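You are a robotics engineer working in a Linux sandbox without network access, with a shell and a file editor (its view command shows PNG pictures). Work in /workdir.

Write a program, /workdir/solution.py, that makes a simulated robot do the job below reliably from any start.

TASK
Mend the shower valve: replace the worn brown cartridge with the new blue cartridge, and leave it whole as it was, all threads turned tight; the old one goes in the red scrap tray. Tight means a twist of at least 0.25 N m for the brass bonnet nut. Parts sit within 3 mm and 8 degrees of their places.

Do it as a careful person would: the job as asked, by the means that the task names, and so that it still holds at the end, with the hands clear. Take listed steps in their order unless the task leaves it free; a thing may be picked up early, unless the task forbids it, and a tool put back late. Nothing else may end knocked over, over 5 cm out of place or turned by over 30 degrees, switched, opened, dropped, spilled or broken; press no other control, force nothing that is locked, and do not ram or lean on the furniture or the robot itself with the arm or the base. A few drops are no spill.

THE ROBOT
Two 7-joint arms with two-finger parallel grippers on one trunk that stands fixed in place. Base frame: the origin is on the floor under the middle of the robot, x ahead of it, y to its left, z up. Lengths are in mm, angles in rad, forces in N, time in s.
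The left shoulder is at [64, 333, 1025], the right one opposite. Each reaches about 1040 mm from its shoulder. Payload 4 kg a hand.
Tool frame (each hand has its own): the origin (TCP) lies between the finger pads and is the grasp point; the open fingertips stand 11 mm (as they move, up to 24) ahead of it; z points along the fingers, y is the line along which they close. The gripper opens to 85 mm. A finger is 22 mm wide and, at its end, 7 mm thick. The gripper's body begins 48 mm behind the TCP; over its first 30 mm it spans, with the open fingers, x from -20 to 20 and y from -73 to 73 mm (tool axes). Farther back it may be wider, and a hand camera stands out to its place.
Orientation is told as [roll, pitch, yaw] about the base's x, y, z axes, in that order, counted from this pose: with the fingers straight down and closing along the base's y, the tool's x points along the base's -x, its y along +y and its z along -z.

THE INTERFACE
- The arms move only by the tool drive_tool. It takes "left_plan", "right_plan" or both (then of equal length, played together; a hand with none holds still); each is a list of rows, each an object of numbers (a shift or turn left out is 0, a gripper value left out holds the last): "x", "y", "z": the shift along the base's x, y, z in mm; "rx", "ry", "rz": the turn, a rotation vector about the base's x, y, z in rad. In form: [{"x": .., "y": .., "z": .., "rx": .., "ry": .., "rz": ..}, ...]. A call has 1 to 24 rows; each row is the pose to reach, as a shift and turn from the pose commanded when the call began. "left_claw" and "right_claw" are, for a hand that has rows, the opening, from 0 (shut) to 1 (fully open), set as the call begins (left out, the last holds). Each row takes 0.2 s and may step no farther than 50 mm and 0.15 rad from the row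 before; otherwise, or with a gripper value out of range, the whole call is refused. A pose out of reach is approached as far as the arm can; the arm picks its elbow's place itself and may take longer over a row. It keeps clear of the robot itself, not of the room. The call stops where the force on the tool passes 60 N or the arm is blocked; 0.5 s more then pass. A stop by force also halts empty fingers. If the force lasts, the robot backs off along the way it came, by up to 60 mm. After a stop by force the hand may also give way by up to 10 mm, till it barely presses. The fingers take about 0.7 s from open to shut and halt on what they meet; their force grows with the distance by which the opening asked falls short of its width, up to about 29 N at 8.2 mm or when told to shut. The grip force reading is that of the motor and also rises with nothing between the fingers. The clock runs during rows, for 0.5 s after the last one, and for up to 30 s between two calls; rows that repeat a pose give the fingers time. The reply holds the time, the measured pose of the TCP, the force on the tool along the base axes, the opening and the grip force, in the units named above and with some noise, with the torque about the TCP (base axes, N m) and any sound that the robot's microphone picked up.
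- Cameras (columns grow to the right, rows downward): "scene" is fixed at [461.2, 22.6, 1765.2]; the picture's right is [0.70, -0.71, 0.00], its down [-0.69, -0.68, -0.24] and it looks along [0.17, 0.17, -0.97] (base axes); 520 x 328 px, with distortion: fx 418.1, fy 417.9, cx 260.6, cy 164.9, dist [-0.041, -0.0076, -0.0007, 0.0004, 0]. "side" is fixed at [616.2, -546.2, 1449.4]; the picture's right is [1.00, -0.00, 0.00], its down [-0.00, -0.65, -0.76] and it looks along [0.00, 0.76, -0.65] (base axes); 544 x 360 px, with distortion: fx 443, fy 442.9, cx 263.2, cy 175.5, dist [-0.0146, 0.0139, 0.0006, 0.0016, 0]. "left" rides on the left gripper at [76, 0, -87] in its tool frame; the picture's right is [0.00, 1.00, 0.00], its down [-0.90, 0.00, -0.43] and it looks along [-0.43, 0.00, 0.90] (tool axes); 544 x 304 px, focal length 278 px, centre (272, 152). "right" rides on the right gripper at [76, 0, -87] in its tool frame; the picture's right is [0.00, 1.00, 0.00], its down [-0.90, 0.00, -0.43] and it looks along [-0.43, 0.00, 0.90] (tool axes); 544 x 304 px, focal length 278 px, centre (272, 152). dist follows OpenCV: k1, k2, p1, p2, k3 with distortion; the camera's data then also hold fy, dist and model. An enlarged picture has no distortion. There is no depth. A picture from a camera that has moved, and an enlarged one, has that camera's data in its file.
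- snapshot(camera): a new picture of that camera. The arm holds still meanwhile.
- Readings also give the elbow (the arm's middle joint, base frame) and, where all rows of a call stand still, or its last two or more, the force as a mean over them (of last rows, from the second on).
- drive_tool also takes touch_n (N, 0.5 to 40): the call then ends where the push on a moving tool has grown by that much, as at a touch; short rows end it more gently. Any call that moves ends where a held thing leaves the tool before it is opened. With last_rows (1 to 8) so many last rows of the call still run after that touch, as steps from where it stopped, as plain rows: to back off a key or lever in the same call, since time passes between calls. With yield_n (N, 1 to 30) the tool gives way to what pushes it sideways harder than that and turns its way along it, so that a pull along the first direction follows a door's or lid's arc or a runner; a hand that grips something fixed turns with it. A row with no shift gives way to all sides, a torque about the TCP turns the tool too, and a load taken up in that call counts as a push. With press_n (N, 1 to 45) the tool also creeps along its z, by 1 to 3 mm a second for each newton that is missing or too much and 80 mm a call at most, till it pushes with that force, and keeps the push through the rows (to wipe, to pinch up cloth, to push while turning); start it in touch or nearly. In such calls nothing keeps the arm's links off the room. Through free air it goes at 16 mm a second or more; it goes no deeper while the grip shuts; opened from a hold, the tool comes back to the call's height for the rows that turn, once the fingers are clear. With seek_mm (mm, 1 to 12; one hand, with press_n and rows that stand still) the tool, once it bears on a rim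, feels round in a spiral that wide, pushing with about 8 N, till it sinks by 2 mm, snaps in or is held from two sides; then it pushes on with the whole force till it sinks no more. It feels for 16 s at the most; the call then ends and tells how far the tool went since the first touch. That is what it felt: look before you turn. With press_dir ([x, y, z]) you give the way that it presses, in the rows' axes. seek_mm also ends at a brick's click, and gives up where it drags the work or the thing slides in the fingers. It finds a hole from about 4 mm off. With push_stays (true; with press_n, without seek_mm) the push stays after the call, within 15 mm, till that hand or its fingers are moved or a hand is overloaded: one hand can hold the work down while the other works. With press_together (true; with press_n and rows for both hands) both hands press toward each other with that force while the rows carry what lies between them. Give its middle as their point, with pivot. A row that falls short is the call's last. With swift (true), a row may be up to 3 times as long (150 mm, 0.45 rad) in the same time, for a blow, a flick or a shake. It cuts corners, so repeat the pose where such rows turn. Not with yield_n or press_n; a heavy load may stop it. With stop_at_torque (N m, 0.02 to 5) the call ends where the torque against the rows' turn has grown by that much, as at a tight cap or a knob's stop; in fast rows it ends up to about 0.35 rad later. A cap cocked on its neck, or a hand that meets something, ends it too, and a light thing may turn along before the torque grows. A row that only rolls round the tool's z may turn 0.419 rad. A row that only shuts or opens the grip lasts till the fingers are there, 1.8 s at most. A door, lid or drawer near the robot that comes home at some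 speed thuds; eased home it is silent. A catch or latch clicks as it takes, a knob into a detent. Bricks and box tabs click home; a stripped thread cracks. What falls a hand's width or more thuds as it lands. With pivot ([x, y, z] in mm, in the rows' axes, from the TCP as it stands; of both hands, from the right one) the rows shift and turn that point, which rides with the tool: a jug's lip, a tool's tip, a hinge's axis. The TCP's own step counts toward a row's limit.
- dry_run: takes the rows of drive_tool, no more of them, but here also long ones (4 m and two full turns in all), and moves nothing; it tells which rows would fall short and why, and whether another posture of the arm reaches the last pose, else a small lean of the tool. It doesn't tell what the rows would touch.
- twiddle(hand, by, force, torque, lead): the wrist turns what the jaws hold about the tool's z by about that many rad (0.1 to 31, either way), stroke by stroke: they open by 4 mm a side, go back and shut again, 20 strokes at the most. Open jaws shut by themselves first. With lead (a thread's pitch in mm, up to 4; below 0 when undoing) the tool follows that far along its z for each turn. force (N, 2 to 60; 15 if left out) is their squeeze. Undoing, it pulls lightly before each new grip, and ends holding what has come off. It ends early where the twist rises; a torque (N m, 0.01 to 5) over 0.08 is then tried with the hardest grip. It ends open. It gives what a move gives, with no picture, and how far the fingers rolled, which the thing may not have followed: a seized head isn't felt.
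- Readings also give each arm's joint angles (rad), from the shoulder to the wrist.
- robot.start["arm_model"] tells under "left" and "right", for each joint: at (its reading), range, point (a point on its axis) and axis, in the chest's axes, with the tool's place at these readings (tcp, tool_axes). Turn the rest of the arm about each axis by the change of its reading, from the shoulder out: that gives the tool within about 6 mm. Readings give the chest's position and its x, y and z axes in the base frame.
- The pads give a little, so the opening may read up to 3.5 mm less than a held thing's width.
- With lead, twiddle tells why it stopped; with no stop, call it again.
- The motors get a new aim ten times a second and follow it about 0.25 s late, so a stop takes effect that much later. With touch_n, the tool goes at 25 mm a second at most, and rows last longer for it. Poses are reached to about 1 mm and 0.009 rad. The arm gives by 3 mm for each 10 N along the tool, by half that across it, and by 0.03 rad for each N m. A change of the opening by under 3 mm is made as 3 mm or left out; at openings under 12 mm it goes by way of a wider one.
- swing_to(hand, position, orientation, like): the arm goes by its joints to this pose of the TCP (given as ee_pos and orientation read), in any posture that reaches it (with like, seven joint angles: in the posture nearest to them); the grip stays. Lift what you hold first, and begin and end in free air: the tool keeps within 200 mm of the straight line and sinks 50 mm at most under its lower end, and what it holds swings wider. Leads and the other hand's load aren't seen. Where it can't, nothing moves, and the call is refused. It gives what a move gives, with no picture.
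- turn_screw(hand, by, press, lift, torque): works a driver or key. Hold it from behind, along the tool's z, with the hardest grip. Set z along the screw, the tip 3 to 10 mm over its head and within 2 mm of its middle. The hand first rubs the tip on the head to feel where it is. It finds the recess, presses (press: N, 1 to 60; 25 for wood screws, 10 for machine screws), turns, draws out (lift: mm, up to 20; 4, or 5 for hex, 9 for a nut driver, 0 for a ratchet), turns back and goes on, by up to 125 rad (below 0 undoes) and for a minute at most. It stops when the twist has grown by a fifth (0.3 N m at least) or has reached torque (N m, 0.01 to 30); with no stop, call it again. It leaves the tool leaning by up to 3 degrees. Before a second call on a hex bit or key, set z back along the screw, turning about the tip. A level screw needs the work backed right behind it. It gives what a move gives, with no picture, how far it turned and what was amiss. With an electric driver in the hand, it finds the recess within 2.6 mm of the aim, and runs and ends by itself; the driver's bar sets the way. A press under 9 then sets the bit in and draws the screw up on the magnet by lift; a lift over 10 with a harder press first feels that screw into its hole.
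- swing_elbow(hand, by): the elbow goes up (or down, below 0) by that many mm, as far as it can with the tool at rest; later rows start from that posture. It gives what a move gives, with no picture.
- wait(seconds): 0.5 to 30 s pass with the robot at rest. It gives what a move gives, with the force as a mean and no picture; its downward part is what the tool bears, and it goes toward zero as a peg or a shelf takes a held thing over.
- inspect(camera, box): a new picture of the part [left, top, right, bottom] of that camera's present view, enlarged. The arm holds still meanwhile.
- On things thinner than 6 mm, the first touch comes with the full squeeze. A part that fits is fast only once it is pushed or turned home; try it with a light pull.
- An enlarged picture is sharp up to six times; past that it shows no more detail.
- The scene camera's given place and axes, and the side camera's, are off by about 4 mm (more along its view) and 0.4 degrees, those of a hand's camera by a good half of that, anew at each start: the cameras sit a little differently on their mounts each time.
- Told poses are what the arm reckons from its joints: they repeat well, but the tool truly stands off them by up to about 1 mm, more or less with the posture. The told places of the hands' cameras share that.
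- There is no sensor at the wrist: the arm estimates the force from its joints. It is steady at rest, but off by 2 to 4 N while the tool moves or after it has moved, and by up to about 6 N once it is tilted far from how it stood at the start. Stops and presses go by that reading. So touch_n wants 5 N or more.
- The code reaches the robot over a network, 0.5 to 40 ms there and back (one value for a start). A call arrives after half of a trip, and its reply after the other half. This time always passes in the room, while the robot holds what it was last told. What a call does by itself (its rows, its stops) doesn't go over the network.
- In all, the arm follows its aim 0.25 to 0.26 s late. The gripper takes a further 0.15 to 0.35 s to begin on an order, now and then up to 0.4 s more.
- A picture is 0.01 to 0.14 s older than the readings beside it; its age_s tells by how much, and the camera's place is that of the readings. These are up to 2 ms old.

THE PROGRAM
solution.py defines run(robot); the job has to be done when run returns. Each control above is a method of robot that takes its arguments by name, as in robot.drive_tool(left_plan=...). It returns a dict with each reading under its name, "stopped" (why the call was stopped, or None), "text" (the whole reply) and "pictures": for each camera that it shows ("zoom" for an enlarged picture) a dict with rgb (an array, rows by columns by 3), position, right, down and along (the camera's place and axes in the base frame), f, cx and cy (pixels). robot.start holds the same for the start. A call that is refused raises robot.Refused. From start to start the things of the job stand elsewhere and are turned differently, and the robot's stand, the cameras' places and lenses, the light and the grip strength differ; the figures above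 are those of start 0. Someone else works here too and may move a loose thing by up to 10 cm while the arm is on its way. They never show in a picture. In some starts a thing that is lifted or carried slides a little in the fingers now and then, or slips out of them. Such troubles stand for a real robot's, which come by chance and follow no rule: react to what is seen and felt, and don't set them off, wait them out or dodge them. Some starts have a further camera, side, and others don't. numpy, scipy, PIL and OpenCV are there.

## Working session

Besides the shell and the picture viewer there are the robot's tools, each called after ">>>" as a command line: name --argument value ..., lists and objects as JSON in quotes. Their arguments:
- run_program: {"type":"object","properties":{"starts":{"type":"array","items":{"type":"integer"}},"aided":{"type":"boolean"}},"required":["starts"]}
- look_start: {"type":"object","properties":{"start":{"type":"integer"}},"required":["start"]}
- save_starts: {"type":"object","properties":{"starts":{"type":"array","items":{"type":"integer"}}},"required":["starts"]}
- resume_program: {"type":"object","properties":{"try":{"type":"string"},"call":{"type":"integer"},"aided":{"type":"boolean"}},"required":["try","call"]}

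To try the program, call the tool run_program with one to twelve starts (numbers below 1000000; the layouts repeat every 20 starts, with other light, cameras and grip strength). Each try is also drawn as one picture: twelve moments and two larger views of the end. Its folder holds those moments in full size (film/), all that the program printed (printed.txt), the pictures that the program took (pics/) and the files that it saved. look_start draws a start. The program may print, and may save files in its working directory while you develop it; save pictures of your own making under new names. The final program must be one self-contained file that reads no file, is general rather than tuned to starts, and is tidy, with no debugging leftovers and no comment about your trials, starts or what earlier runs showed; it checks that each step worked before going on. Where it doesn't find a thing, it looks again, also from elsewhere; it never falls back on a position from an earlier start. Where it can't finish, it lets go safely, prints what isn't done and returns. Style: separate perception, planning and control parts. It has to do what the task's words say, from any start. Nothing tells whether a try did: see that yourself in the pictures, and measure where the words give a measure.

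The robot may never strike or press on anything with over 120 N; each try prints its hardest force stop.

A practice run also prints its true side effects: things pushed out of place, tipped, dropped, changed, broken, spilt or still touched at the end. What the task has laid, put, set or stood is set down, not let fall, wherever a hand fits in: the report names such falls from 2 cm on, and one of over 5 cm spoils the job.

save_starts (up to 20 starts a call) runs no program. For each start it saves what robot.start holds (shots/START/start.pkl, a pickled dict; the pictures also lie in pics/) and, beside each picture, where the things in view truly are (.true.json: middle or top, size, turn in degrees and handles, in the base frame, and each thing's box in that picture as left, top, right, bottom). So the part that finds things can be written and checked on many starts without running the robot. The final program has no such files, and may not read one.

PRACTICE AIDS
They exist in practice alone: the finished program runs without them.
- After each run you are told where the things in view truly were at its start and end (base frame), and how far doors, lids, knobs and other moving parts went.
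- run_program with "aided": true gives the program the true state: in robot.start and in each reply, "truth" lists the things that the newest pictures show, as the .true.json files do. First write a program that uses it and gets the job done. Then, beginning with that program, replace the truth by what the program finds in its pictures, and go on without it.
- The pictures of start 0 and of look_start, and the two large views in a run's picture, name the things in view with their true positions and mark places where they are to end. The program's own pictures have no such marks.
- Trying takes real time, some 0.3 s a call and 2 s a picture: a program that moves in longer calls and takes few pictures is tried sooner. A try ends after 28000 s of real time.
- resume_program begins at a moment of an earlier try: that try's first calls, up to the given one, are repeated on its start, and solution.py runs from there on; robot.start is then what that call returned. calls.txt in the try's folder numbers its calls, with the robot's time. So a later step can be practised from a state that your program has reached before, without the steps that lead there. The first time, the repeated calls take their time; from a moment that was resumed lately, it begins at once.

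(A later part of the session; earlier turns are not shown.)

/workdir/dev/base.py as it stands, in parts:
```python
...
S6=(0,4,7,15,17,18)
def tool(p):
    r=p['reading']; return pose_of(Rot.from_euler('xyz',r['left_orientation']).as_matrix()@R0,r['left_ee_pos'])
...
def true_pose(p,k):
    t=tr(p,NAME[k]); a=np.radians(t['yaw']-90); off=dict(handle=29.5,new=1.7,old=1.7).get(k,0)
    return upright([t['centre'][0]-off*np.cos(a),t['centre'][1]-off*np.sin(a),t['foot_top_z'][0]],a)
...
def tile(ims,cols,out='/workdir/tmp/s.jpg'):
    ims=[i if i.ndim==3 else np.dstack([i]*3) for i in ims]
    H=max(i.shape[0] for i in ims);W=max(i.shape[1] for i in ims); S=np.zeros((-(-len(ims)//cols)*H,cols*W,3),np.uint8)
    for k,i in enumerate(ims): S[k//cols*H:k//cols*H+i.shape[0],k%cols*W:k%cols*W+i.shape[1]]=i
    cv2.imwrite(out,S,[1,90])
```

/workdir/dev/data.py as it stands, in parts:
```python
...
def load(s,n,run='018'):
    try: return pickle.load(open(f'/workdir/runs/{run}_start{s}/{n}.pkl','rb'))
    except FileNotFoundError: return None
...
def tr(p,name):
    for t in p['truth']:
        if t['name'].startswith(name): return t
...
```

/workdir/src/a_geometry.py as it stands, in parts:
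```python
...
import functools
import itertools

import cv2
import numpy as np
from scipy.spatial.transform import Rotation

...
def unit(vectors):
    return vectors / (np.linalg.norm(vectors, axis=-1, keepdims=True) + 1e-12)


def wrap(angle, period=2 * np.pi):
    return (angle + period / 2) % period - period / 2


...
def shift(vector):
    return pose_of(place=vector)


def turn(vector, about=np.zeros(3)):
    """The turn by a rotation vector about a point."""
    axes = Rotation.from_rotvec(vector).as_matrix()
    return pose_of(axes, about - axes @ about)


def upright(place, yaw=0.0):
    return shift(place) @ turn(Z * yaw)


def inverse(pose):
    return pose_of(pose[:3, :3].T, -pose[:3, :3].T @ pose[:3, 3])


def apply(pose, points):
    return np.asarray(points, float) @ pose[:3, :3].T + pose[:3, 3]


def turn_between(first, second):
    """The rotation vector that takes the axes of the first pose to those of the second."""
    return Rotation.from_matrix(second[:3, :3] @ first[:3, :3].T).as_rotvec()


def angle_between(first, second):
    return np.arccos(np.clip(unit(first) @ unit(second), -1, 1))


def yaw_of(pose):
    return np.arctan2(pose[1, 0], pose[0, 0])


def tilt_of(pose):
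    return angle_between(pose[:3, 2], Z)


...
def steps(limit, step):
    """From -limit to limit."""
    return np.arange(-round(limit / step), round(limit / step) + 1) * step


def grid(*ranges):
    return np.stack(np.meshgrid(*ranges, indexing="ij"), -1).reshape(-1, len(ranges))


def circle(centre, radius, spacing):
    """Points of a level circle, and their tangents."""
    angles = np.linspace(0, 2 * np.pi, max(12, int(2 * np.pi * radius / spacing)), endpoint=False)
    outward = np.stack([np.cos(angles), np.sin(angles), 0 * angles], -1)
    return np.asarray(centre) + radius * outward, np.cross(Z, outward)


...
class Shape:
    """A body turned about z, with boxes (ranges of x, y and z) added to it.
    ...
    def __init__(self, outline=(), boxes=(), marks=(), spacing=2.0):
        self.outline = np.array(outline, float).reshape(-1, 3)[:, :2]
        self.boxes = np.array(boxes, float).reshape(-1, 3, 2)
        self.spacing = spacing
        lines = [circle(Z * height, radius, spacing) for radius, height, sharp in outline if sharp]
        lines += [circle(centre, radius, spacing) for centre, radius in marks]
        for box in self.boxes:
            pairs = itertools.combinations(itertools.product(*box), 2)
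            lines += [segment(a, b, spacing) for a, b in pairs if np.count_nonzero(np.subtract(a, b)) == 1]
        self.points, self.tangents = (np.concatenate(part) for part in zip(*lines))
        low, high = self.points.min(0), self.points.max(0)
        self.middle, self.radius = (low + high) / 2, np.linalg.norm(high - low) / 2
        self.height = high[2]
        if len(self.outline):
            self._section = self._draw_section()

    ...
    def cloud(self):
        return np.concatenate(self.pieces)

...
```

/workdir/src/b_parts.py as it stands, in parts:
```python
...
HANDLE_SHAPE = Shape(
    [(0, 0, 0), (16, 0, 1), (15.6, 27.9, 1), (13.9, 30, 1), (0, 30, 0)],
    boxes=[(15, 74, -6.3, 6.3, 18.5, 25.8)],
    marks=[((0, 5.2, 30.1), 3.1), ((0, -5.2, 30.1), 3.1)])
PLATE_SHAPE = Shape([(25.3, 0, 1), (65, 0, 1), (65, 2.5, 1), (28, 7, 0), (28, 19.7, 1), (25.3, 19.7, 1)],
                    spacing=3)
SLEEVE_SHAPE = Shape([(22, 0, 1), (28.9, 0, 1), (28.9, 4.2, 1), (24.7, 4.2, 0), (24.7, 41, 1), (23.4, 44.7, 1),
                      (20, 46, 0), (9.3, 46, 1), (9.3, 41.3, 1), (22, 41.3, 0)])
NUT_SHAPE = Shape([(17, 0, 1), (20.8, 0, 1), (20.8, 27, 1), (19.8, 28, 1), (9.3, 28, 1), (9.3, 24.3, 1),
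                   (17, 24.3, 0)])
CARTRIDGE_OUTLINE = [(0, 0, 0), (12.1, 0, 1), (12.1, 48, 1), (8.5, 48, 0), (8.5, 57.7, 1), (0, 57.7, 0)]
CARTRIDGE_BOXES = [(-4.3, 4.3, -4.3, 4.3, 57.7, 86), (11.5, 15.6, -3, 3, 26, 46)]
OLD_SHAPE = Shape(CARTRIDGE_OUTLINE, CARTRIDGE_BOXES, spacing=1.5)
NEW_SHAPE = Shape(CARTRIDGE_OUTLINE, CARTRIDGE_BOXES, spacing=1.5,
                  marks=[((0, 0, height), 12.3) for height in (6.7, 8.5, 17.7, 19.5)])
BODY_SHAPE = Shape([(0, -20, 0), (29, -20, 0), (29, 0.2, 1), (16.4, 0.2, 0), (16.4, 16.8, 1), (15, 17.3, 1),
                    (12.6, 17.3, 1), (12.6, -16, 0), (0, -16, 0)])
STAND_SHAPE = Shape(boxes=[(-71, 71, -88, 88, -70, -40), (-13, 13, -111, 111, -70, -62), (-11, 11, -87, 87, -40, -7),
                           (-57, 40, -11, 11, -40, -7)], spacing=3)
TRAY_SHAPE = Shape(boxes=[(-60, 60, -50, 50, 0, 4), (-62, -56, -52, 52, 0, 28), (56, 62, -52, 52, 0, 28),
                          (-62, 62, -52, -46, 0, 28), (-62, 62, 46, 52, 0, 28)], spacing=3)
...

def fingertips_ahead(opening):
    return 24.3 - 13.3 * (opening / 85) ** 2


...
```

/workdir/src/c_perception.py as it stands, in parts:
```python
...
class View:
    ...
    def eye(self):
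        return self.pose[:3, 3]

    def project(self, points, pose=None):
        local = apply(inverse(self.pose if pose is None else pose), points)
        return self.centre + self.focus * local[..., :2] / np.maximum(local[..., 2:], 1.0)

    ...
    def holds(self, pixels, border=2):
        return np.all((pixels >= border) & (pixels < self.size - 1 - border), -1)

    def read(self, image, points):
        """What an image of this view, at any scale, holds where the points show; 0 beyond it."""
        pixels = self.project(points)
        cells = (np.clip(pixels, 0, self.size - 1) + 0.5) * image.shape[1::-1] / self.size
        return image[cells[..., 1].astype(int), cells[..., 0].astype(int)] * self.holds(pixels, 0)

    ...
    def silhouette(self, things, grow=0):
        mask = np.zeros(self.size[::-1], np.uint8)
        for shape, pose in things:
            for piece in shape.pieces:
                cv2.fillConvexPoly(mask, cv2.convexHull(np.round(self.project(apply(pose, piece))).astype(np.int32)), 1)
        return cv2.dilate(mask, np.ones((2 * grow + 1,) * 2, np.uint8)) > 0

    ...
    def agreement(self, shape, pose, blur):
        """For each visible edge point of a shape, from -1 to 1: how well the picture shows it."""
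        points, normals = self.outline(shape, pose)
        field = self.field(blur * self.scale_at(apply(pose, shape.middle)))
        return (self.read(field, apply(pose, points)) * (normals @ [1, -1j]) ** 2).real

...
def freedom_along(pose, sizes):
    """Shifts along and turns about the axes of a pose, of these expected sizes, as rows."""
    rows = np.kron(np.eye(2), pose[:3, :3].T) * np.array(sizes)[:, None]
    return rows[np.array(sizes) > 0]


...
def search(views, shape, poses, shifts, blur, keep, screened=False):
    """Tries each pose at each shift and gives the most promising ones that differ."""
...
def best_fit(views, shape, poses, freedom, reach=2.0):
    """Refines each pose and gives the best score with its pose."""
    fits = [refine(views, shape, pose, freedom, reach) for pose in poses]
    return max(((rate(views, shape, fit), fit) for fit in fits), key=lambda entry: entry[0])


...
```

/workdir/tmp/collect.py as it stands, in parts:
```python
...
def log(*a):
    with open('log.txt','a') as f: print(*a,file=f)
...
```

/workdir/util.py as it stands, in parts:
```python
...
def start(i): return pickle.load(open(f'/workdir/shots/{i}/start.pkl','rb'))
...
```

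View /workdir/tmp/s.jpg

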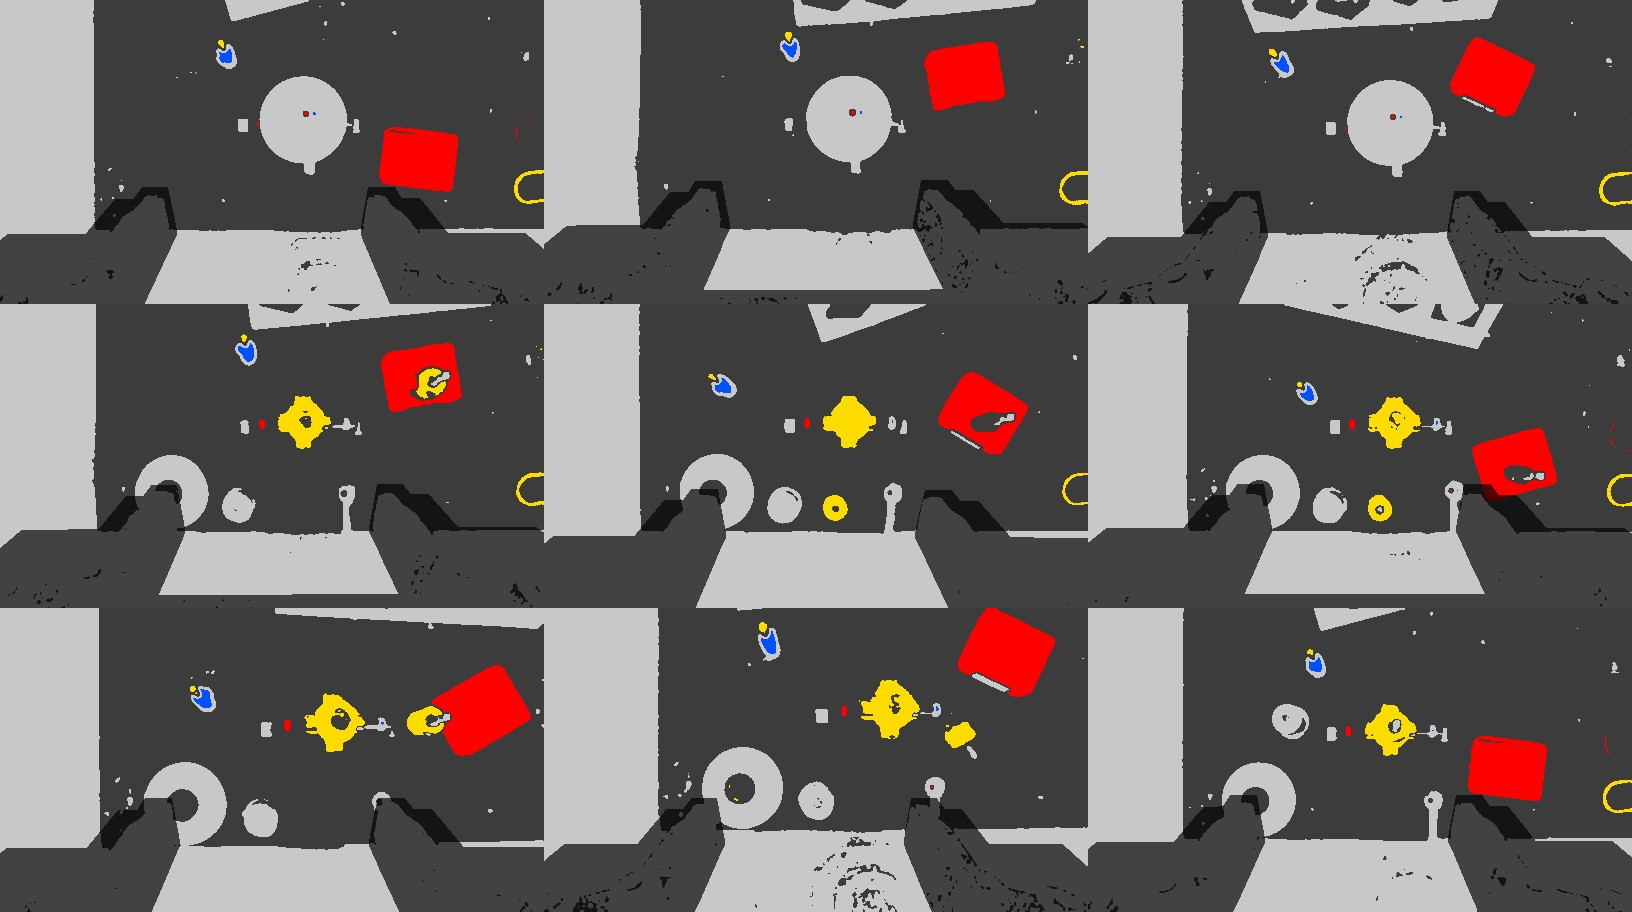

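```bash
cd /workdir && python3 - <<'E'
s=open('src/a_geometry.py').read()
s=s.replace('''        low, high = self.points.min(0), self.points.max(0)
        self.middle, self.radius = (low + high) / 2, np.linalg.norm(high - low) / 2
        self.height = high[2]
''','''        self.middle = (self.points.min(0) + self.points.max(0)) / 2
        self.radius = np.linalg.norm(self.points - self.middle, axis=1).max()
''')
s=s.replace('''def angle_between(first, second):
    return np.arccos(np.clip(unit(first) @ unit(second), -1, 1))
''','''def dot(first, second):
    return (first * second).sum(-1)


def angle_between(first, second):
    return np.arccos(np.clip(dot(unit(first), unit(second)), -1, 1))


def angle_about(axis, first, second):
    return np.arctan2(dot(axis, np.cross(first, second)), dot(first, second))
''')
s=s.replace('''    return angle_between(pose[:3, 2], Z)''','''    return angle_between(pose[..., :3, 2], Z)''')
s=s.replace('''def grid(*ranges):''','''def round_about(count):
    return wrap(np.arange(count) * 2 * np.pi / count)


def grid(*ranges):''')
s=s.replace('import itertools\n','import itertools\nfrom collections import namedtuple\n')
s=s.replace('from scipy.spatial.transform','from scipy import ndimage\nfrom scipy.spatial.transform')
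open('src/a_geometry.py','w').write(s)

s=open('src/b_parts.py').read()
s=s.replace('''CARTRIDGE_BOXES = [(-4.3, 4.3, -4.3, 4.3, 57.7, 86), (11.5, 15.6, -3, 3, 26, 46)]
OLD_SHAPE = Shape(CARTRIDGE_OUTLINE, CARTRIDGE_BOXES, spacing=1.5)
NEW_SHAPE = Shape(CARTRIDGE_OUTLINE, CARTRIDGE_BOXES, spacing=1.5,''','''STEM_BOX, KEY_BOX = (-4.3, 4.3, -4.3, 4.3, 57.7, 86), (11.5, 15.6, -3, 3, 26, 46)
KEY_SHAPE = Shape(boxes=[KEY_BOX], spacing=0.7)
OLD_SHAPE = Shape(CARTRIDGE_OUTLINE, [STEM_BOX, KEY_BOX], spacing=1.5)
NEW_SHAPE = Shape(CARTRIDGE_OUTLINE, [STEM_BOX, KEY_BOX], spacing=1.5,''')
s=s.replace('''

def fingertips_ahead''','''
VALVE_HEIGHT = 70  # of the flange, where the valve's frame lies, above the table
TRAY_FLOOR = 4
THREAD_PITCH, THREAD_LENGTH = 1.5, 6.4
FULL_OPENING = 85

# A way to hold a part: round this centre, closing along one of these axes, the fingertips past
# the centre by one of these depths.
Hold = namedtuple("Hold", "centre axes width depths cost")


def across(count):
    return [turn(Z * angle)[:3, 1] for angle in round_about(count)]


class Part:
    """A loose part. Seat and entry are heights of its foot in the valve's frame: when it is home,
    and where it first meets what guides it there."""

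    def __init__(self, name, shape, colour, seat, entry, holds, is_round=False, push=0, least_score=0.5):
        self.name, self.shape, self.colour, self.seat, self.entry = name, shape, colour, seat, entry
        self.holds, self.is_round, self.push, self.least_score = holds, is_round, push, least_score
        self.is_keyed = shape in (OLD_SHAPE, NEW_SHAPE)
        self.pose = None

    @property
    def middle(self):
        return apply(self.pose, self.shape.middle)

    @functools.cached_property
    def solid(self):
        """Points of the part with its hollows filled."""
        return np.concatenate([self.shape.cloud[::5] * (share, share, 1) for share in np.linspace(0, 1, 6)])

    def laid(self, attitude, place):
        """Its pose, so turned, with its middle over this place and its lowest point at that height."""
        lowest = apply(attitude, self.shape.points)[:, 2].min()
        return shift(place - np.r_[apply(attitude, self.shape.middle)[:2], lowest]) @ attitude

    def attitudes(self):
        """The ways in which it may lie on the table, upright first."""
        on_side = turn(Y * np.pi / 2)
        if self.is_keyed:
            return [np.eye(4)] + [on_side @ turn(Z * spin) for spin in (np.pi / 2, np.pi, -np.pi / 2)]
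        if self.is_round:
            return [np.eye(4), turn(Y * np.pi), on_side]
        return [np.eye(4), turn(X * np.pi)] + [turn(Y * 0.13) @ turn(X * side * np.pi / 2) for side in (1, -1)]


def make_parts():
    cartridge_holds = [Hold((0, 0, 70), across(4), 8.6, (10, 7, 4), 0), Hold((0, 0, 28), across(12), 24.2, (8, 3), 2)]
    return [
        Part("handle", HANDLE_SHAPE, "pale", 46, 70,
             [Hold((0, 0, 15), [Y, -Y], 32, (11, 6), 0), Hold((0, 0, 15), across(12), 32, (11, 6), 0.6),
              Hold((30, 0, 22), [Y, -Y], 12.6, (10, 4), 1.5), Hold((0, 0, 15), [Z, -Z], 30, (8, 3), 1),
              Hold((32, 0, 22.2), [Z, -Z], 7.3, (8, 3), 1), Hold((50, 0, 22.2), [Z, -Z], 7.3, (6, 2), 1.5)]),
        Part("trim plate", PLATE_SHAPE, "pale", 4, 46, [Hold((0, 0, 15), across(12), 56, (5.5, 3), 0)], is_round=True),
        Part("sleeve", SLEEVE_SHAPE, "pale", 0, 36, [Hold((0, 0, 26), across(12), 49.4, (12, 6), 0)], is_round=True),
        Part("bonnet nut", NUT_SHAPE, "brass", 8, 17.5, [Hold((0, 0, 15), across(12), 41.6, (10, 5, 1), 0)],
             is_round=True),
        Part("old cartridge", OLD_SHAPE, "pale", -16, 17.3, cartridge_holds, least_score=0.38),
        Part("new cartridge", NEW_SHAPE, "blue", -16, 17.3, cartridge_holds, push=40, least_score=0.45)]


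def fingertips_ahead''')
s=s.replace("(opening / 85)","(opening / FULL_OPENING)")
open('src/b_parts.py','w').write(s)
E
cat > src/d_bench.py <<'E'
from c_perception import *  # dev
# ======================================================================================
# Perception: the valve, the table, and where the parts are
# ======================================================================================


def locate_valve(views, guess):
    """The score and the place of the valve's flange, found by the trim plate's rims."""
    poses = [upright(guess + Z * height) for height in steps(150, 12)]
    found = search(views, PLATE_SHAPE, poses, grid(steps(280, 3), steps(380, 3), [0]), blur=3, keep=4)
    score, plate = best_fit(views, PLATE_SHAPE, found, freedom_along(np.eye(4), (4, 4, 10, 0, 0, 0)), reach=5)
    return score, plate[:3, 3] - 4 * Z


def lever_yaw(view, foot):
    poses = [upright(foot, yaw) for yaw in round_about(72)]
    return yaw_of(search([view], HANDLE_SHAPE, poses, grid(steps(12, 1), steps(12, 1), [0]), blur=1.5, keep=1)[0])


def turned_to_key(views, part, pose):
    """The pose, turned by the quarter turns that put the key where the pictures show it."""
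    def evidence(option):
        total = 0
        for view in views:
            screens, view.screens = view.screens, view.screens + [(part.shape, option)]
            total += (view.agreement(KEY_SHAPE, option, 0.35) - 0.15).sum()
            view.screens = screens
        return total
    return max((pose @ turn(Z * angle) for angle in round_about(4)), key=evidence)


def fit_freely(views, part, poses, reach):
    score, pose = best_fit(views, part.shape, poses, freedom_along(np.eye(4), (4, 4, 4, 0.1, 0.1, 0.1)), reach)
    if part.is_keyed:
        pose = turned_to_key(views, part, pose)
    return best_fit(views, part.shape, [pose], freedom_along(np.eye(4), (2, 2, 2, 0.03, 0.03, 0.05)), 1.5)


def fit_near(views, part, guess):
    """The score and the pose of a part that lies about as guessed."""
    middle = apply(guess, part.shape.middle)
    poses = [turn(Z * yaw, middle) @ guess for yaw in ([0] if part.is_round else steps(0.3, 0.1))]
    shifts = grid(steps(12, 1), steps(12, 1), np.arange(-6, 30, 1.5))
    return fit_freely(views, part, [guess] + search(views, part.shape, poses, shifts, 1.2, 2, screened=True), 2.5)


def fit_slid(view, part):
    """The score and the pose of a part that may have been slid a little since it was last seen."""
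    poses = [turn(Z * yaw, part.middle) @ part.pose for yaw in ([0] if part.is_round else steps(0.3, 0.1))]
    found = search([view], part.shape, poses, grid(steps(20, 1), steps(20, 1), [0]), 1.2, 2, screened=True)
    return best_fit([view], part.shape, [part.pose] + found, freedom_along(np.eye(4), (3, 3, 0, 0, 0, 0.05)))


def fit_held(view, part, tool, held):
    """The score and the pose in the tool frame of a part that may have slid between the fingers."""
    poses = [tool @ shift(Z * slide) @ turn(Y * pitch) @ held for slide in (0, 7, 14, 21) for pitch in steps(0.24, 0.08)]
    shifts = grid(steps(6, 1), steps(1, 1), steps(4, 1)) @ tool[:3, :3].T
    found = search([view], part.shape, poses, shifts, 1.0, 3, screened=True)
    score, pose = best_fit([view], part.shape, [tool @ held] + found, freedom_along(tool, (3, 1, 4, 0.03, 0.1, 0.05)))
    return score, inverse(tool) @ pose


def fit_lying(views, part, place):
    """The score and the pose of a part that lies on the table near this place."""
    poses = [part.laid(turn(Z * yaw) @ attitude, place) for attitude in part.attitudes()
             for yaw in round_about(1 if part.is_round and abs(attitude[2, 2]) > 0.9 else 36)]
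    return fit_freely(views, part, search(views, part.shape, poses, grid(steps(60, 2), steps(60, 2), [0, 4]), 2, 8), 4)


def fit_tumbled(views, part, place):
    """The score and the pose of a part that leans in any way near this place."""
    spins = round_about(1 if part.is_round or part.is_keyed else 18)
    attitudes = [turn(Z * yaw) @ turn(Y * tilt) @ turn(Z * spin) for tilt in np.linspace(0, np.pi, 11)
                 for yaw in round_about(1 + int(19 * np.sin(tilt))) for spin in spins]
    poses = [shift(place - apply(attitude, part.shape.middle)) @ attitude for attitude in attitudes]
    shifts = grid(steps(45, 3), steps(45, 3), steps(40, 4))
    return fit_freely(views, part, search(views, part.shape, poses, shifts, 3, 16), 6)


def disc(radius):
    return cv2.getStructuringElement(cv2.MORPH_ELLIPSE, (2 * round(radius) + 1,) * 2)


class Bench:
    """What is known of the table and the things on it, as poses and as maps with x along the rows."""

    CELL = 3.0

    def __init__(self, valve, parts):
        self.valve, self.parts, self.tray = valve, parts, None
        xs, ys = valve[0, 3] + steps(360, self.CELL), valve[1, 3] + steps(510, self.CELL)
        self.places = grid(xs, ys).reshape(len(xs), len(ys), 2)
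        self.wood, self.table, self.ground = None, None, None

    @property
    def level(self):
        return self.valve[2, 3] - VALVE_HEIGHT

    def seat_of(self, part):
        return self.valve @ shift(Z * part.seat)

    def is_on_axis(self, pose):
        return np.hypot(*(pose - self.valve)[:2, 3]) < 6 and tilt_of(pose) < 0.25

    def things(self, without=None):
        loose = [(part.shape, part.pose) for part in self.parts if part is not without and part.pose is not None]
        tray = [] if self.tray is None else [(TRAY_SHAPE, self.tray)]
        return [(STAND_SHAPE, self.valve), (BODY_SHAPE, self.valve)] + tray + loose

    def points(self, heights):
        return np.dstack([self.places, np.broadcast_to(heights, self.places.shape[:2])])

    def cells(self, points):
        cells = ((points[..., :2] - self.places[0, 0]) / self.CELL + 0.5).astype(int)
        return tuple(np.clip(cells[..., axis], 0, self.places.shape[axis] - 1) for axis in (0, 1))

    def colours(self, view):
        """Masks of the picture by colour, told from that of the wood round the valve."""
        tone = np.log(cv2.GaussianBlur(view.rgb, (0, 0), 1.0) + 2)
        hues = [tone[..., 0] - tone[..., 1], tone[..., 1] - tone[..., 2]]
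        if self.wood is None:
            ring = circle(np.r_[self.valve[:2, 3], self.level], 140, 4)[0]
            self.wood = [np.median(view.read(hue, ring[view.holds(view.project(ring))])) for hue in hues]
        red, yellow = (hue - wood for hue, wood in zip(hues, self.wood))
        masks = dict(pale=red + yellow < -0.27, blue=red + yellow < -1.2, red=(red > 0.45) & (red - yellow > 0.6),
                     brass=(yellow > 0.25) & (yellow - red > 0.33))
        masks["wood"] = ~np.any(list(masks.values()), 0)
        masks["any"] = ~view.silhouette(view.screens, 2)
        return {name: mask & masks["any"] for name, mask in masks.items()}

    def find_tray(self, views):
        """Matches the tray's outline to what is red. Gives whether it was found."""
        points, redness = self.points(self.level + 18), 0
        for view in views:
            colours = self.colours(view)
            redness += view.read(2.0 * colours["red"] - colours["any"], points) / len(views)
        offsets, found = grid(steps(96, self.CELL), steps(96, self.CELL), [0]), []
        for yaw in round_about(48)[:24]:
            outside = (np.abs(apply(turn(-Z * yaw), offsets))[:, :2] - (62, 52)).max(1).reshape(65, 65)
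            scores = cv2.filter2D(redness, -1, ((outside < 0) - 0.5 * ((outside > 0) & (outside < 15))) / (outside < 0).sum())
            best = np.unravel_index(scores.argmax(), scores.shape)
            found.append((scores[best], upright(np.r_[self.places[best], self.level], yaw)))
        score, tray = max(found, key=lambda entry: entry[0])
        if score > 0.4:
            self.tray = tray
        return score > 0.4

    def map_table(self, views):
        """Finds the table's top, and gives a cautious height to all that is not known: to strange
        things on it, to what may rise behind it and to walls beside it."""
        points, clear = self.points(self.level), False
        for view in views:
            colours = self.colours(view)
            clear |= view.read(colours["wood"] | (view.silhouette(self.things(), 5) & colours["any"]), points)
        labels, _ = ndimage.label(cv2.morphologyEx(clear.astype(np.uint8), cv2.MORPH_CLOSE, disc(2)))
        top = labels == labels[self.cells(self.valve[:3, 3])]
        self.table = ndimage.binary_fill_holes(top)
        beyond = ndimage.distance_transform_edt(~self.table) * self.CELL
        heights = np.where(top, 0, np.where(self.table, 90, np.minimum(30 + 1.2 * beyond, 240)))
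        front = np.argmax(self.table.mean(1) > 0.2)
        sides = np.flatnonzero(self.table.mean(0) > 0.1)[[0, -1]]
        heights[:front + 8][~self.table[:front + 8]] = 0
        heights[:, :max(sides[0] - 4, 0)] = heights[:, sides[1] + 5:] = 700
        self.ground = self.level + heights

    def heights(self, without=None, widen=3):
        """The map of heights, with each thing wider by so much."""
        heights = self.ground.astype(np.float32)
        for shape, pose in self.things(without):
            points = apply(pose, shape.cloud)
            np.maximum.at(heights, self.cells(points), points[:, 2])
        return cv2.dilate(heights, disc(widen / self.CELL))

    def clearance(self, heights, cloud, poses):
        """For each pose, how far a cloud of points so posed stays above a map of heights."""
        gaps = []
        for batch in np.array_split(np.asarray(poses, np.float32), 1 + len(poses) // 100):
            points = cloud.astype(np.float32) @ batch[:, :3, :3].transpose(0, 2, 1) + batch[:, None, :3, 3]
            gaps.append((points[..., 2] - heights[self.cells(points)]).min(1))
        return np.concatenate(gaps)

    def leads(self, part, views, earlier_views, count=4):
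        """Places where a part may lie: where its colour shows and no known thing explains it, and
        where the table looks other than it did."""
        surface = self.heights(part)
        points = self.points(np.where(self.ground > self.level, self.level, surface) + 15)
        alike = [(other.shape, other.pose) for other in self.parts
                 if other is not part and other.pose is not None and other.colour == part.colour]
        alike += [(BODY_SHAPE, self.valve)] if part.colour == "brass" else []
        inland = cv2.erode(self.table.astype(np.uint8), disc(2))
        interest = 0
        for view, earlier in zip(views, earlier_views):
            colours = self.colours(view)
            interest += view.read(colours[part.colour] & ~view.silhouette(alike, 3), points) * inland
            now, before = (np.dstack([one.read(cv2.GaussianBlur(one.tone[..., channel], (0, 0), 1.5), points)
                                      for channel in range(3)]) for one in (view, earlier))
            seen = view.read(colours["any"], points) & earlier.read(self.colours(earlier)["any"], points)
            interest += np.clip(5 * np.abs(now - before).max(2) - 0.4, 0, 0.6) * seen
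        interest = cv2.GaussianBlur(interest * cv2.dilate(inland, disc(15)), (0, 0), 10 / self.CELL)
        leads = []
        while len(leads) < count and interest.max() > 0.1:
            leads.append(points[np.unravel_index(interest.argmax(), interest.shape)])
            interest[np.linalg.norm(self.places - leads[-1][:2], axis=2) < 45] = 0
        return leads
E
cat > dev/t_bench.py <<'E'
from base import *
from d_bench import *
ims=[]
for s in S6:
    p0=load(s,'whole0'); V=true_pose(p0,'sleeve')[:3,3]; parts=make_parts(); b=Bench(upright(V,np.pi),parts)
    for p in parts[:5]: p.pose=b.seat_of(p)
    vs=[view(s,n) for n in('survey0','survey1')]; t=time.time(); ok=b.find_tray(vs); t1=time.time(); b.map_table(vs); t2=time.time(); H=b.heights(); t3=time.time()
    T=tr(load(s,'survey0'),'red'); print(s,ok,b.tray[:2,3]-T['centre'][:2],np.degrees(wrap(yaw_of(b.tray)-np.radians(T['yaw']),np.pi/2)).round(),np.diff([t,t1,t2,t3]),[(l[:2]-true_pose(load(s,'survey0'),'new')[:2,3]).round() for l in b.leads(parts[5],vs,vs)])
    ims.append(cv2.applyColorMap(np.clip((H-b.level)*1.6+20*b.table,0,255).astype(np.uint8)[::-1,::-1],cv2.COLORMAP_TURBO))
    if s in(0,15): continue
    T=true_pose(load(s,'new0'),'new'); new=parts[5]
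    for idx in((0,1),(0,3),(1,3),(0,1,3)):
        vs=[view(s,f'new{i}') for i in idx]; t=time.time(); sc,P=fit_lying(vs,new,T[:3,3]+[20,-15,0]); print('   ',idx,round(sc,2),P[:3,3]-T[:3,3],np.degrees(turn_between(T,P)),round(time.time()-t,1))
tile(ims,3)
E
cd dev && python3 t_bench.py; python3 -c "
import pickle;s=pickle.load(open('/workdir/shots/0/start.pkl','rb'));m=s['arm_model']['left'];print(m)"
```

```text
{'at': [0.94126, 0.13142, 1.20759, 1.42436, -0.12462, 1.66836, -2.88852], 'range': [[-3.05433, 3.05433], [-2.19911, 2.19911], [-3.05433, 3.05433], [0.03491, 2.53073], [-3.05433, 3.05433], [-2.04204, 2.04204], [-3.05433, 3.05433]], 'point': [[60.0, 330.0, -128.4], [64.3, 333.2, 0.0], [85.7, 314.6, 208.6], [103.6, 286.3, 416.4], [306.1, 331.7, 436.1], [408.3, 357.7, 446.6], [408.6, 357.4, 279.1]], 'axis': [[0.0, 0.0, -1.0], [0.8083, 0.5887, 0.0], [0.0771, -0.1059, 0.9914], [-0.2584, 0.9582, 0.1224], [0.9639, 0.2473, 0.0986], [-0.2484, 0.9687, -0.0013], [0.0014, -0.001, -1.0]], 'slides': [False, False, False, False, False, False, False], 'tcp': [408.8, 357.3, 137.1], 'tool_axes': [[-1.0, 0.002, -0.0014], [0.002, 1.0, -0.0009], [0.0014, -0.001, -1.0]]}Traceback (most recent call last):
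  File "/workdir/dev/t_bench.py", line 8, in <module>
    T=tr(load(s,'survey0'),'red'); print(s,ok,b.tray[:2,3]-T['centre'][:2],np.degrees(wrap(yaw_of(b.tray)-np.radians(T['yaw']),np.pi/2)).round(),np.diff([t,t1,t2,t3]),[(l[:2]-true_pose(load(s,'survey0'),'new')[:2,3]).round() for l in b.leads(parts[5],vs,vs)])
                                                                                                                                                                                                                                          ~~~~~~~^^^^^^^^^^^^^^^^
  File "/workdir/src/d_bench.py", line 198, in leads
    interest += np.clip(5 * np.abs(now - before).max(2) - 0.4, 0, 0.6) * seen
numpy._core._exceptions._UFuncOutputCastingError: Cannot cast ufunc 'add' output from dtype('float32') to dtype('uint8') with casting rule 'same_kind'
```

View /workdir/tmp/s.jpg

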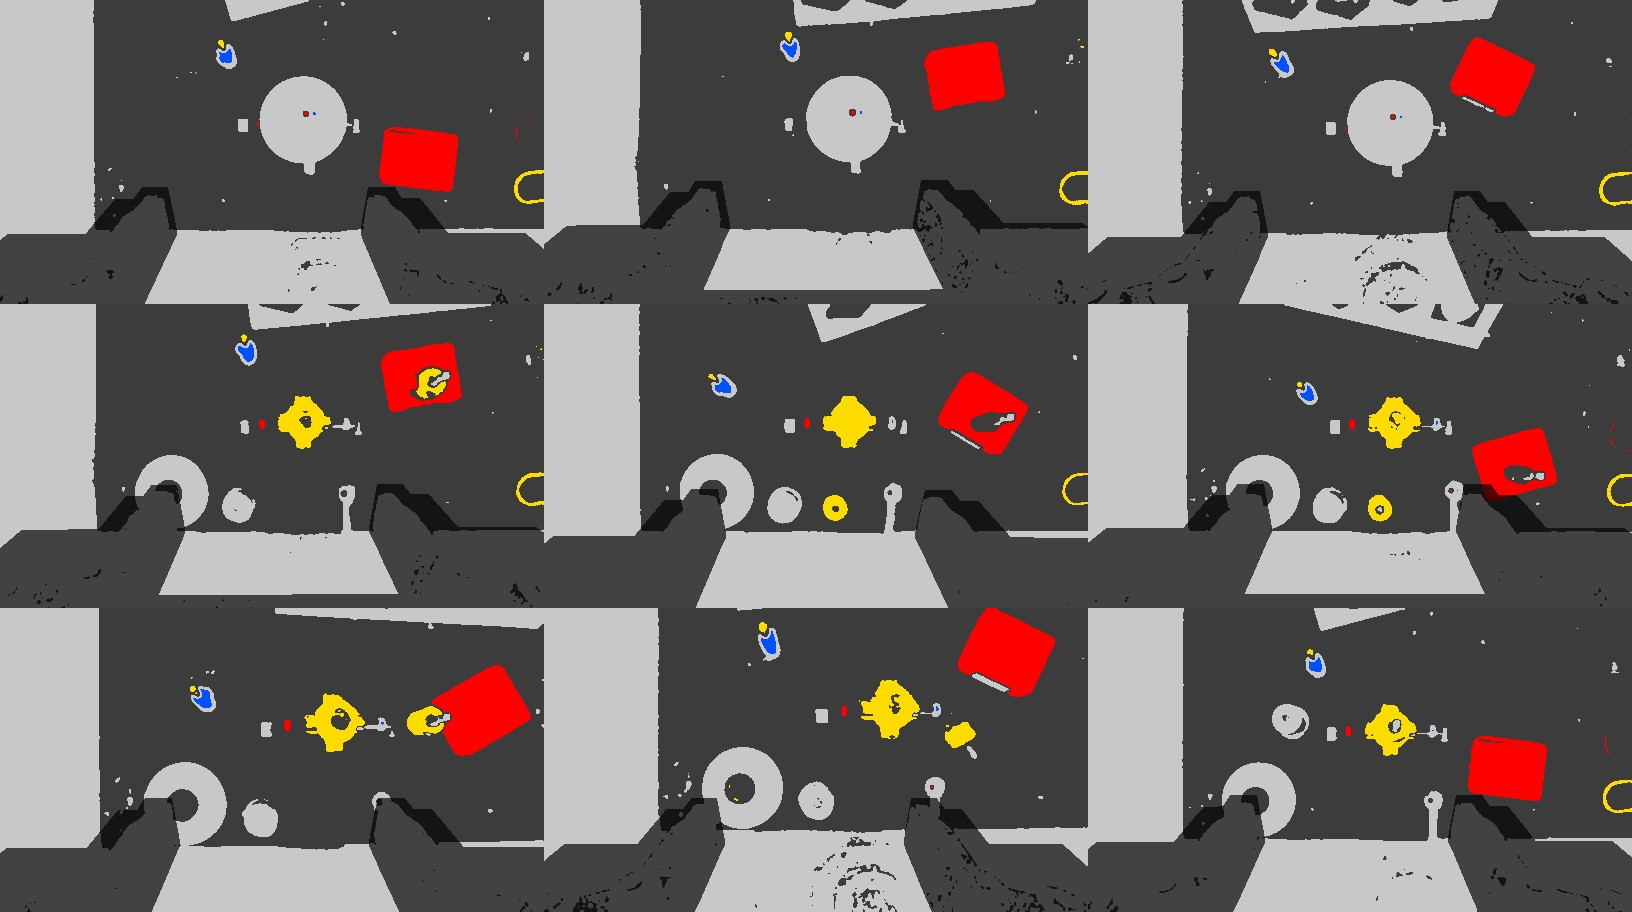

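```bash
cd /workdir && sed -i 's/        interest = 0$/        interest = np.zeros(inland.shape)/' src/d_bench.py && cd dev && python3 t_bench.py
```

```text
0 True [-2.  0.] -0.0 [0.12 0.05 0.  ] [array([1., 5.])]Traceback (most recent call last):
  File "/workdir/dev/t_bench.py", line 8, in <module>
    T=tr(load(s,'survey0'),'red'); print(s,ok,b.tray[:2,3]-T['centre'][:2],np.degrees(wrap(yaw_of(b.tray)-np.radians(T['yaw']),np.pi/2)).round(),np.diff([t,t1,t2,t3]),[(l[:2]-true_pose(load(s,'survey0'),'new')[:2,3]).round() for l in b.leads(parts[5],vs,vs)])
                                                           ~^^^^^^^^^^
TypeError: 'NoneType' object is not subscriptable
```

```bash
cd /workdir && sed -i "s/T=tr(load(s,'survey0'),'red');/T=tr(load(s,'survey0'),'red') or tr(load(s,'scene0'),'red') or tr(load(s,'trayw'),'red');/" dev/t_bench.py && cd dev && python3 t_bench.py
```

```text
0 True [-2.  0.] -0.0 [0.12 0.05 0.  ] [array([1., 5.])]
4 True [0. 2.] -3.0 [0.11 0.03 0.  ] [array([6., 5.])]
    (0, 1) 0.7 [-0.96  0.51 -0.11] [ 0.64 -0.2   6.82] 2.9
    (0, 3) 0.7 [-1.48  0.44 -0.48] [0.21 0.32 0.14] 2.9
    (1, 3) 0.71 [-1.29  0.61 -0.3 ] [0.45 0.26 1.05] 2.9
    (0, 1, 3) 0.71 [-1.23  0.51 -0.2 ] [0.33 0.22 1.23] 4.3
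7 True [ 2. -2.] 1.0 [0.11 0.03 0.  ] [array([-0.,  5.])]
    (0, 1) 0.78 [ 0.14  0.51 -0.83] [-0.03  0.2   0.19] 2.9
    (0, 3) 0.76 [ 0.24  0.42 -1.42] [-0.13  0.11  0.13] 2.8
    (1, 3) 0.77 [ 0.29  0.61 -0.87] [-0.14  0.11  0.75] 2.9
    (0, 1, 3) 0.77 [ 0.26  0.56 -1.14] [-0.03  0.1   0.7 ] 4.2
15 True [2. 2.] 3.0 [0.12 0.03 0.  ] [array([4., 6.])]
17 True [-1.  0.] -1.0 [0.11 0.03 0.  ] [array([-2.,  2.])]
    (0, 1) 0.72 [-0.9   0.29  0.96] [0.3  0.43 0.5 ] 3.0
    (0, 3) 0.72 [-0.88 -0.23  0.86] [-0.2   0.24 -0.19] 3.0
    (1, 3) 0.73 [-0.71 -0.06  1.31] [-0.15  0.11  0.77] 3.0
    (0, 1, 3) 0.72 [-0.82 -0.01  1.13] [-0.07  0.25  0.6 ] 4.4
18 True [1. 1.] 1.0 [0.11 0.03 0.  ] [array([2., 3.])]
    (0, 1) 0.52 [-1.11 -6.34 -2.57] [  -1.13    0.23 -169.17] 2.8
    (0, 3) 0.53 [ 0.09 -6.4   3.27] [  -0.16   -1.08 -176.25] 2.5
    (1, 3) 0.8 [-0.09 -7.57  0.39] [ 0.22 -0.09 10.4 ] 2.7
    (0, 1, 3) 0.59 [-0.13 -7.52  0.47] [ 0.27 -0.07 10.5 ] 4.4
```

View /workdir/tmp/s.jpg

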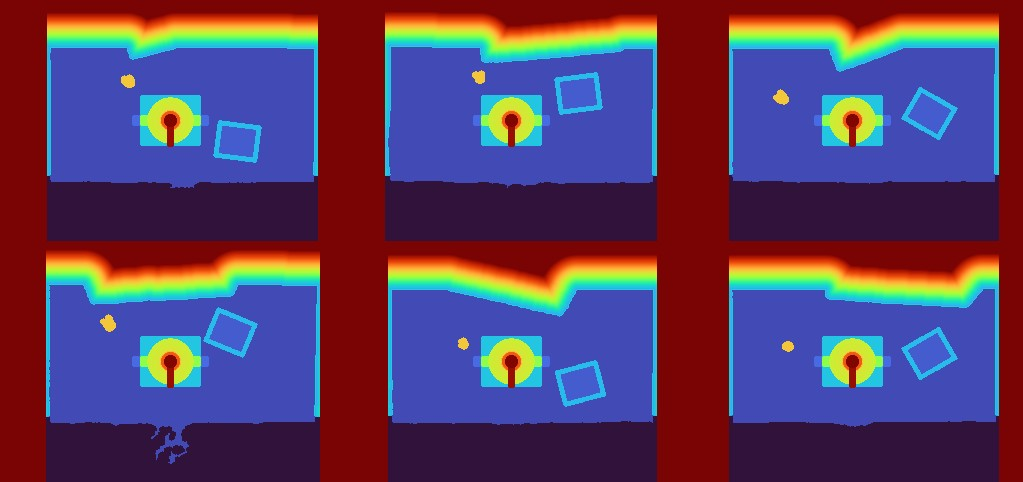

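```bash
cd /workdir/dev && python3 -c "
from base import *
for i in range(4): print(tr(load(18,f'new{i}'),'new blue'))
"
```

```text
{'name': 'new blue cartridge', 'centre': [691.0, 305.0, 784.0], 'size': [25.0, 28.0, 86.0], 'yaw': 37.0, 'tilt': 10, 'foot_top_z': [739.0, 830.0]}
{'name': 'new blue cartridge', 'centre': [690.0, 298.0, 783.0], 'size': [25.0, 28.0, 86.0], 'yaw': 45.0, 'tilt': 0, 'foot_top_z': [740.0, 826.0]}
{'name': 'new blue cartridge', 'centre': [690.0, 298.0, 783.0], 'size': [25.0, 28.0, 86.0], 'yaw': 45.0, 'tilt': 0, 'foot_top_z': [740.0, 826.0]}
{'name': 'new blue cartridge', 'centre': [690.0, 298.0, 783.0], 'size': [25.0, 28.0, 86.0], 'yaw': 45.0, 'tilt': 0, 'foot_top_z': [740.0, 826.0]}
```

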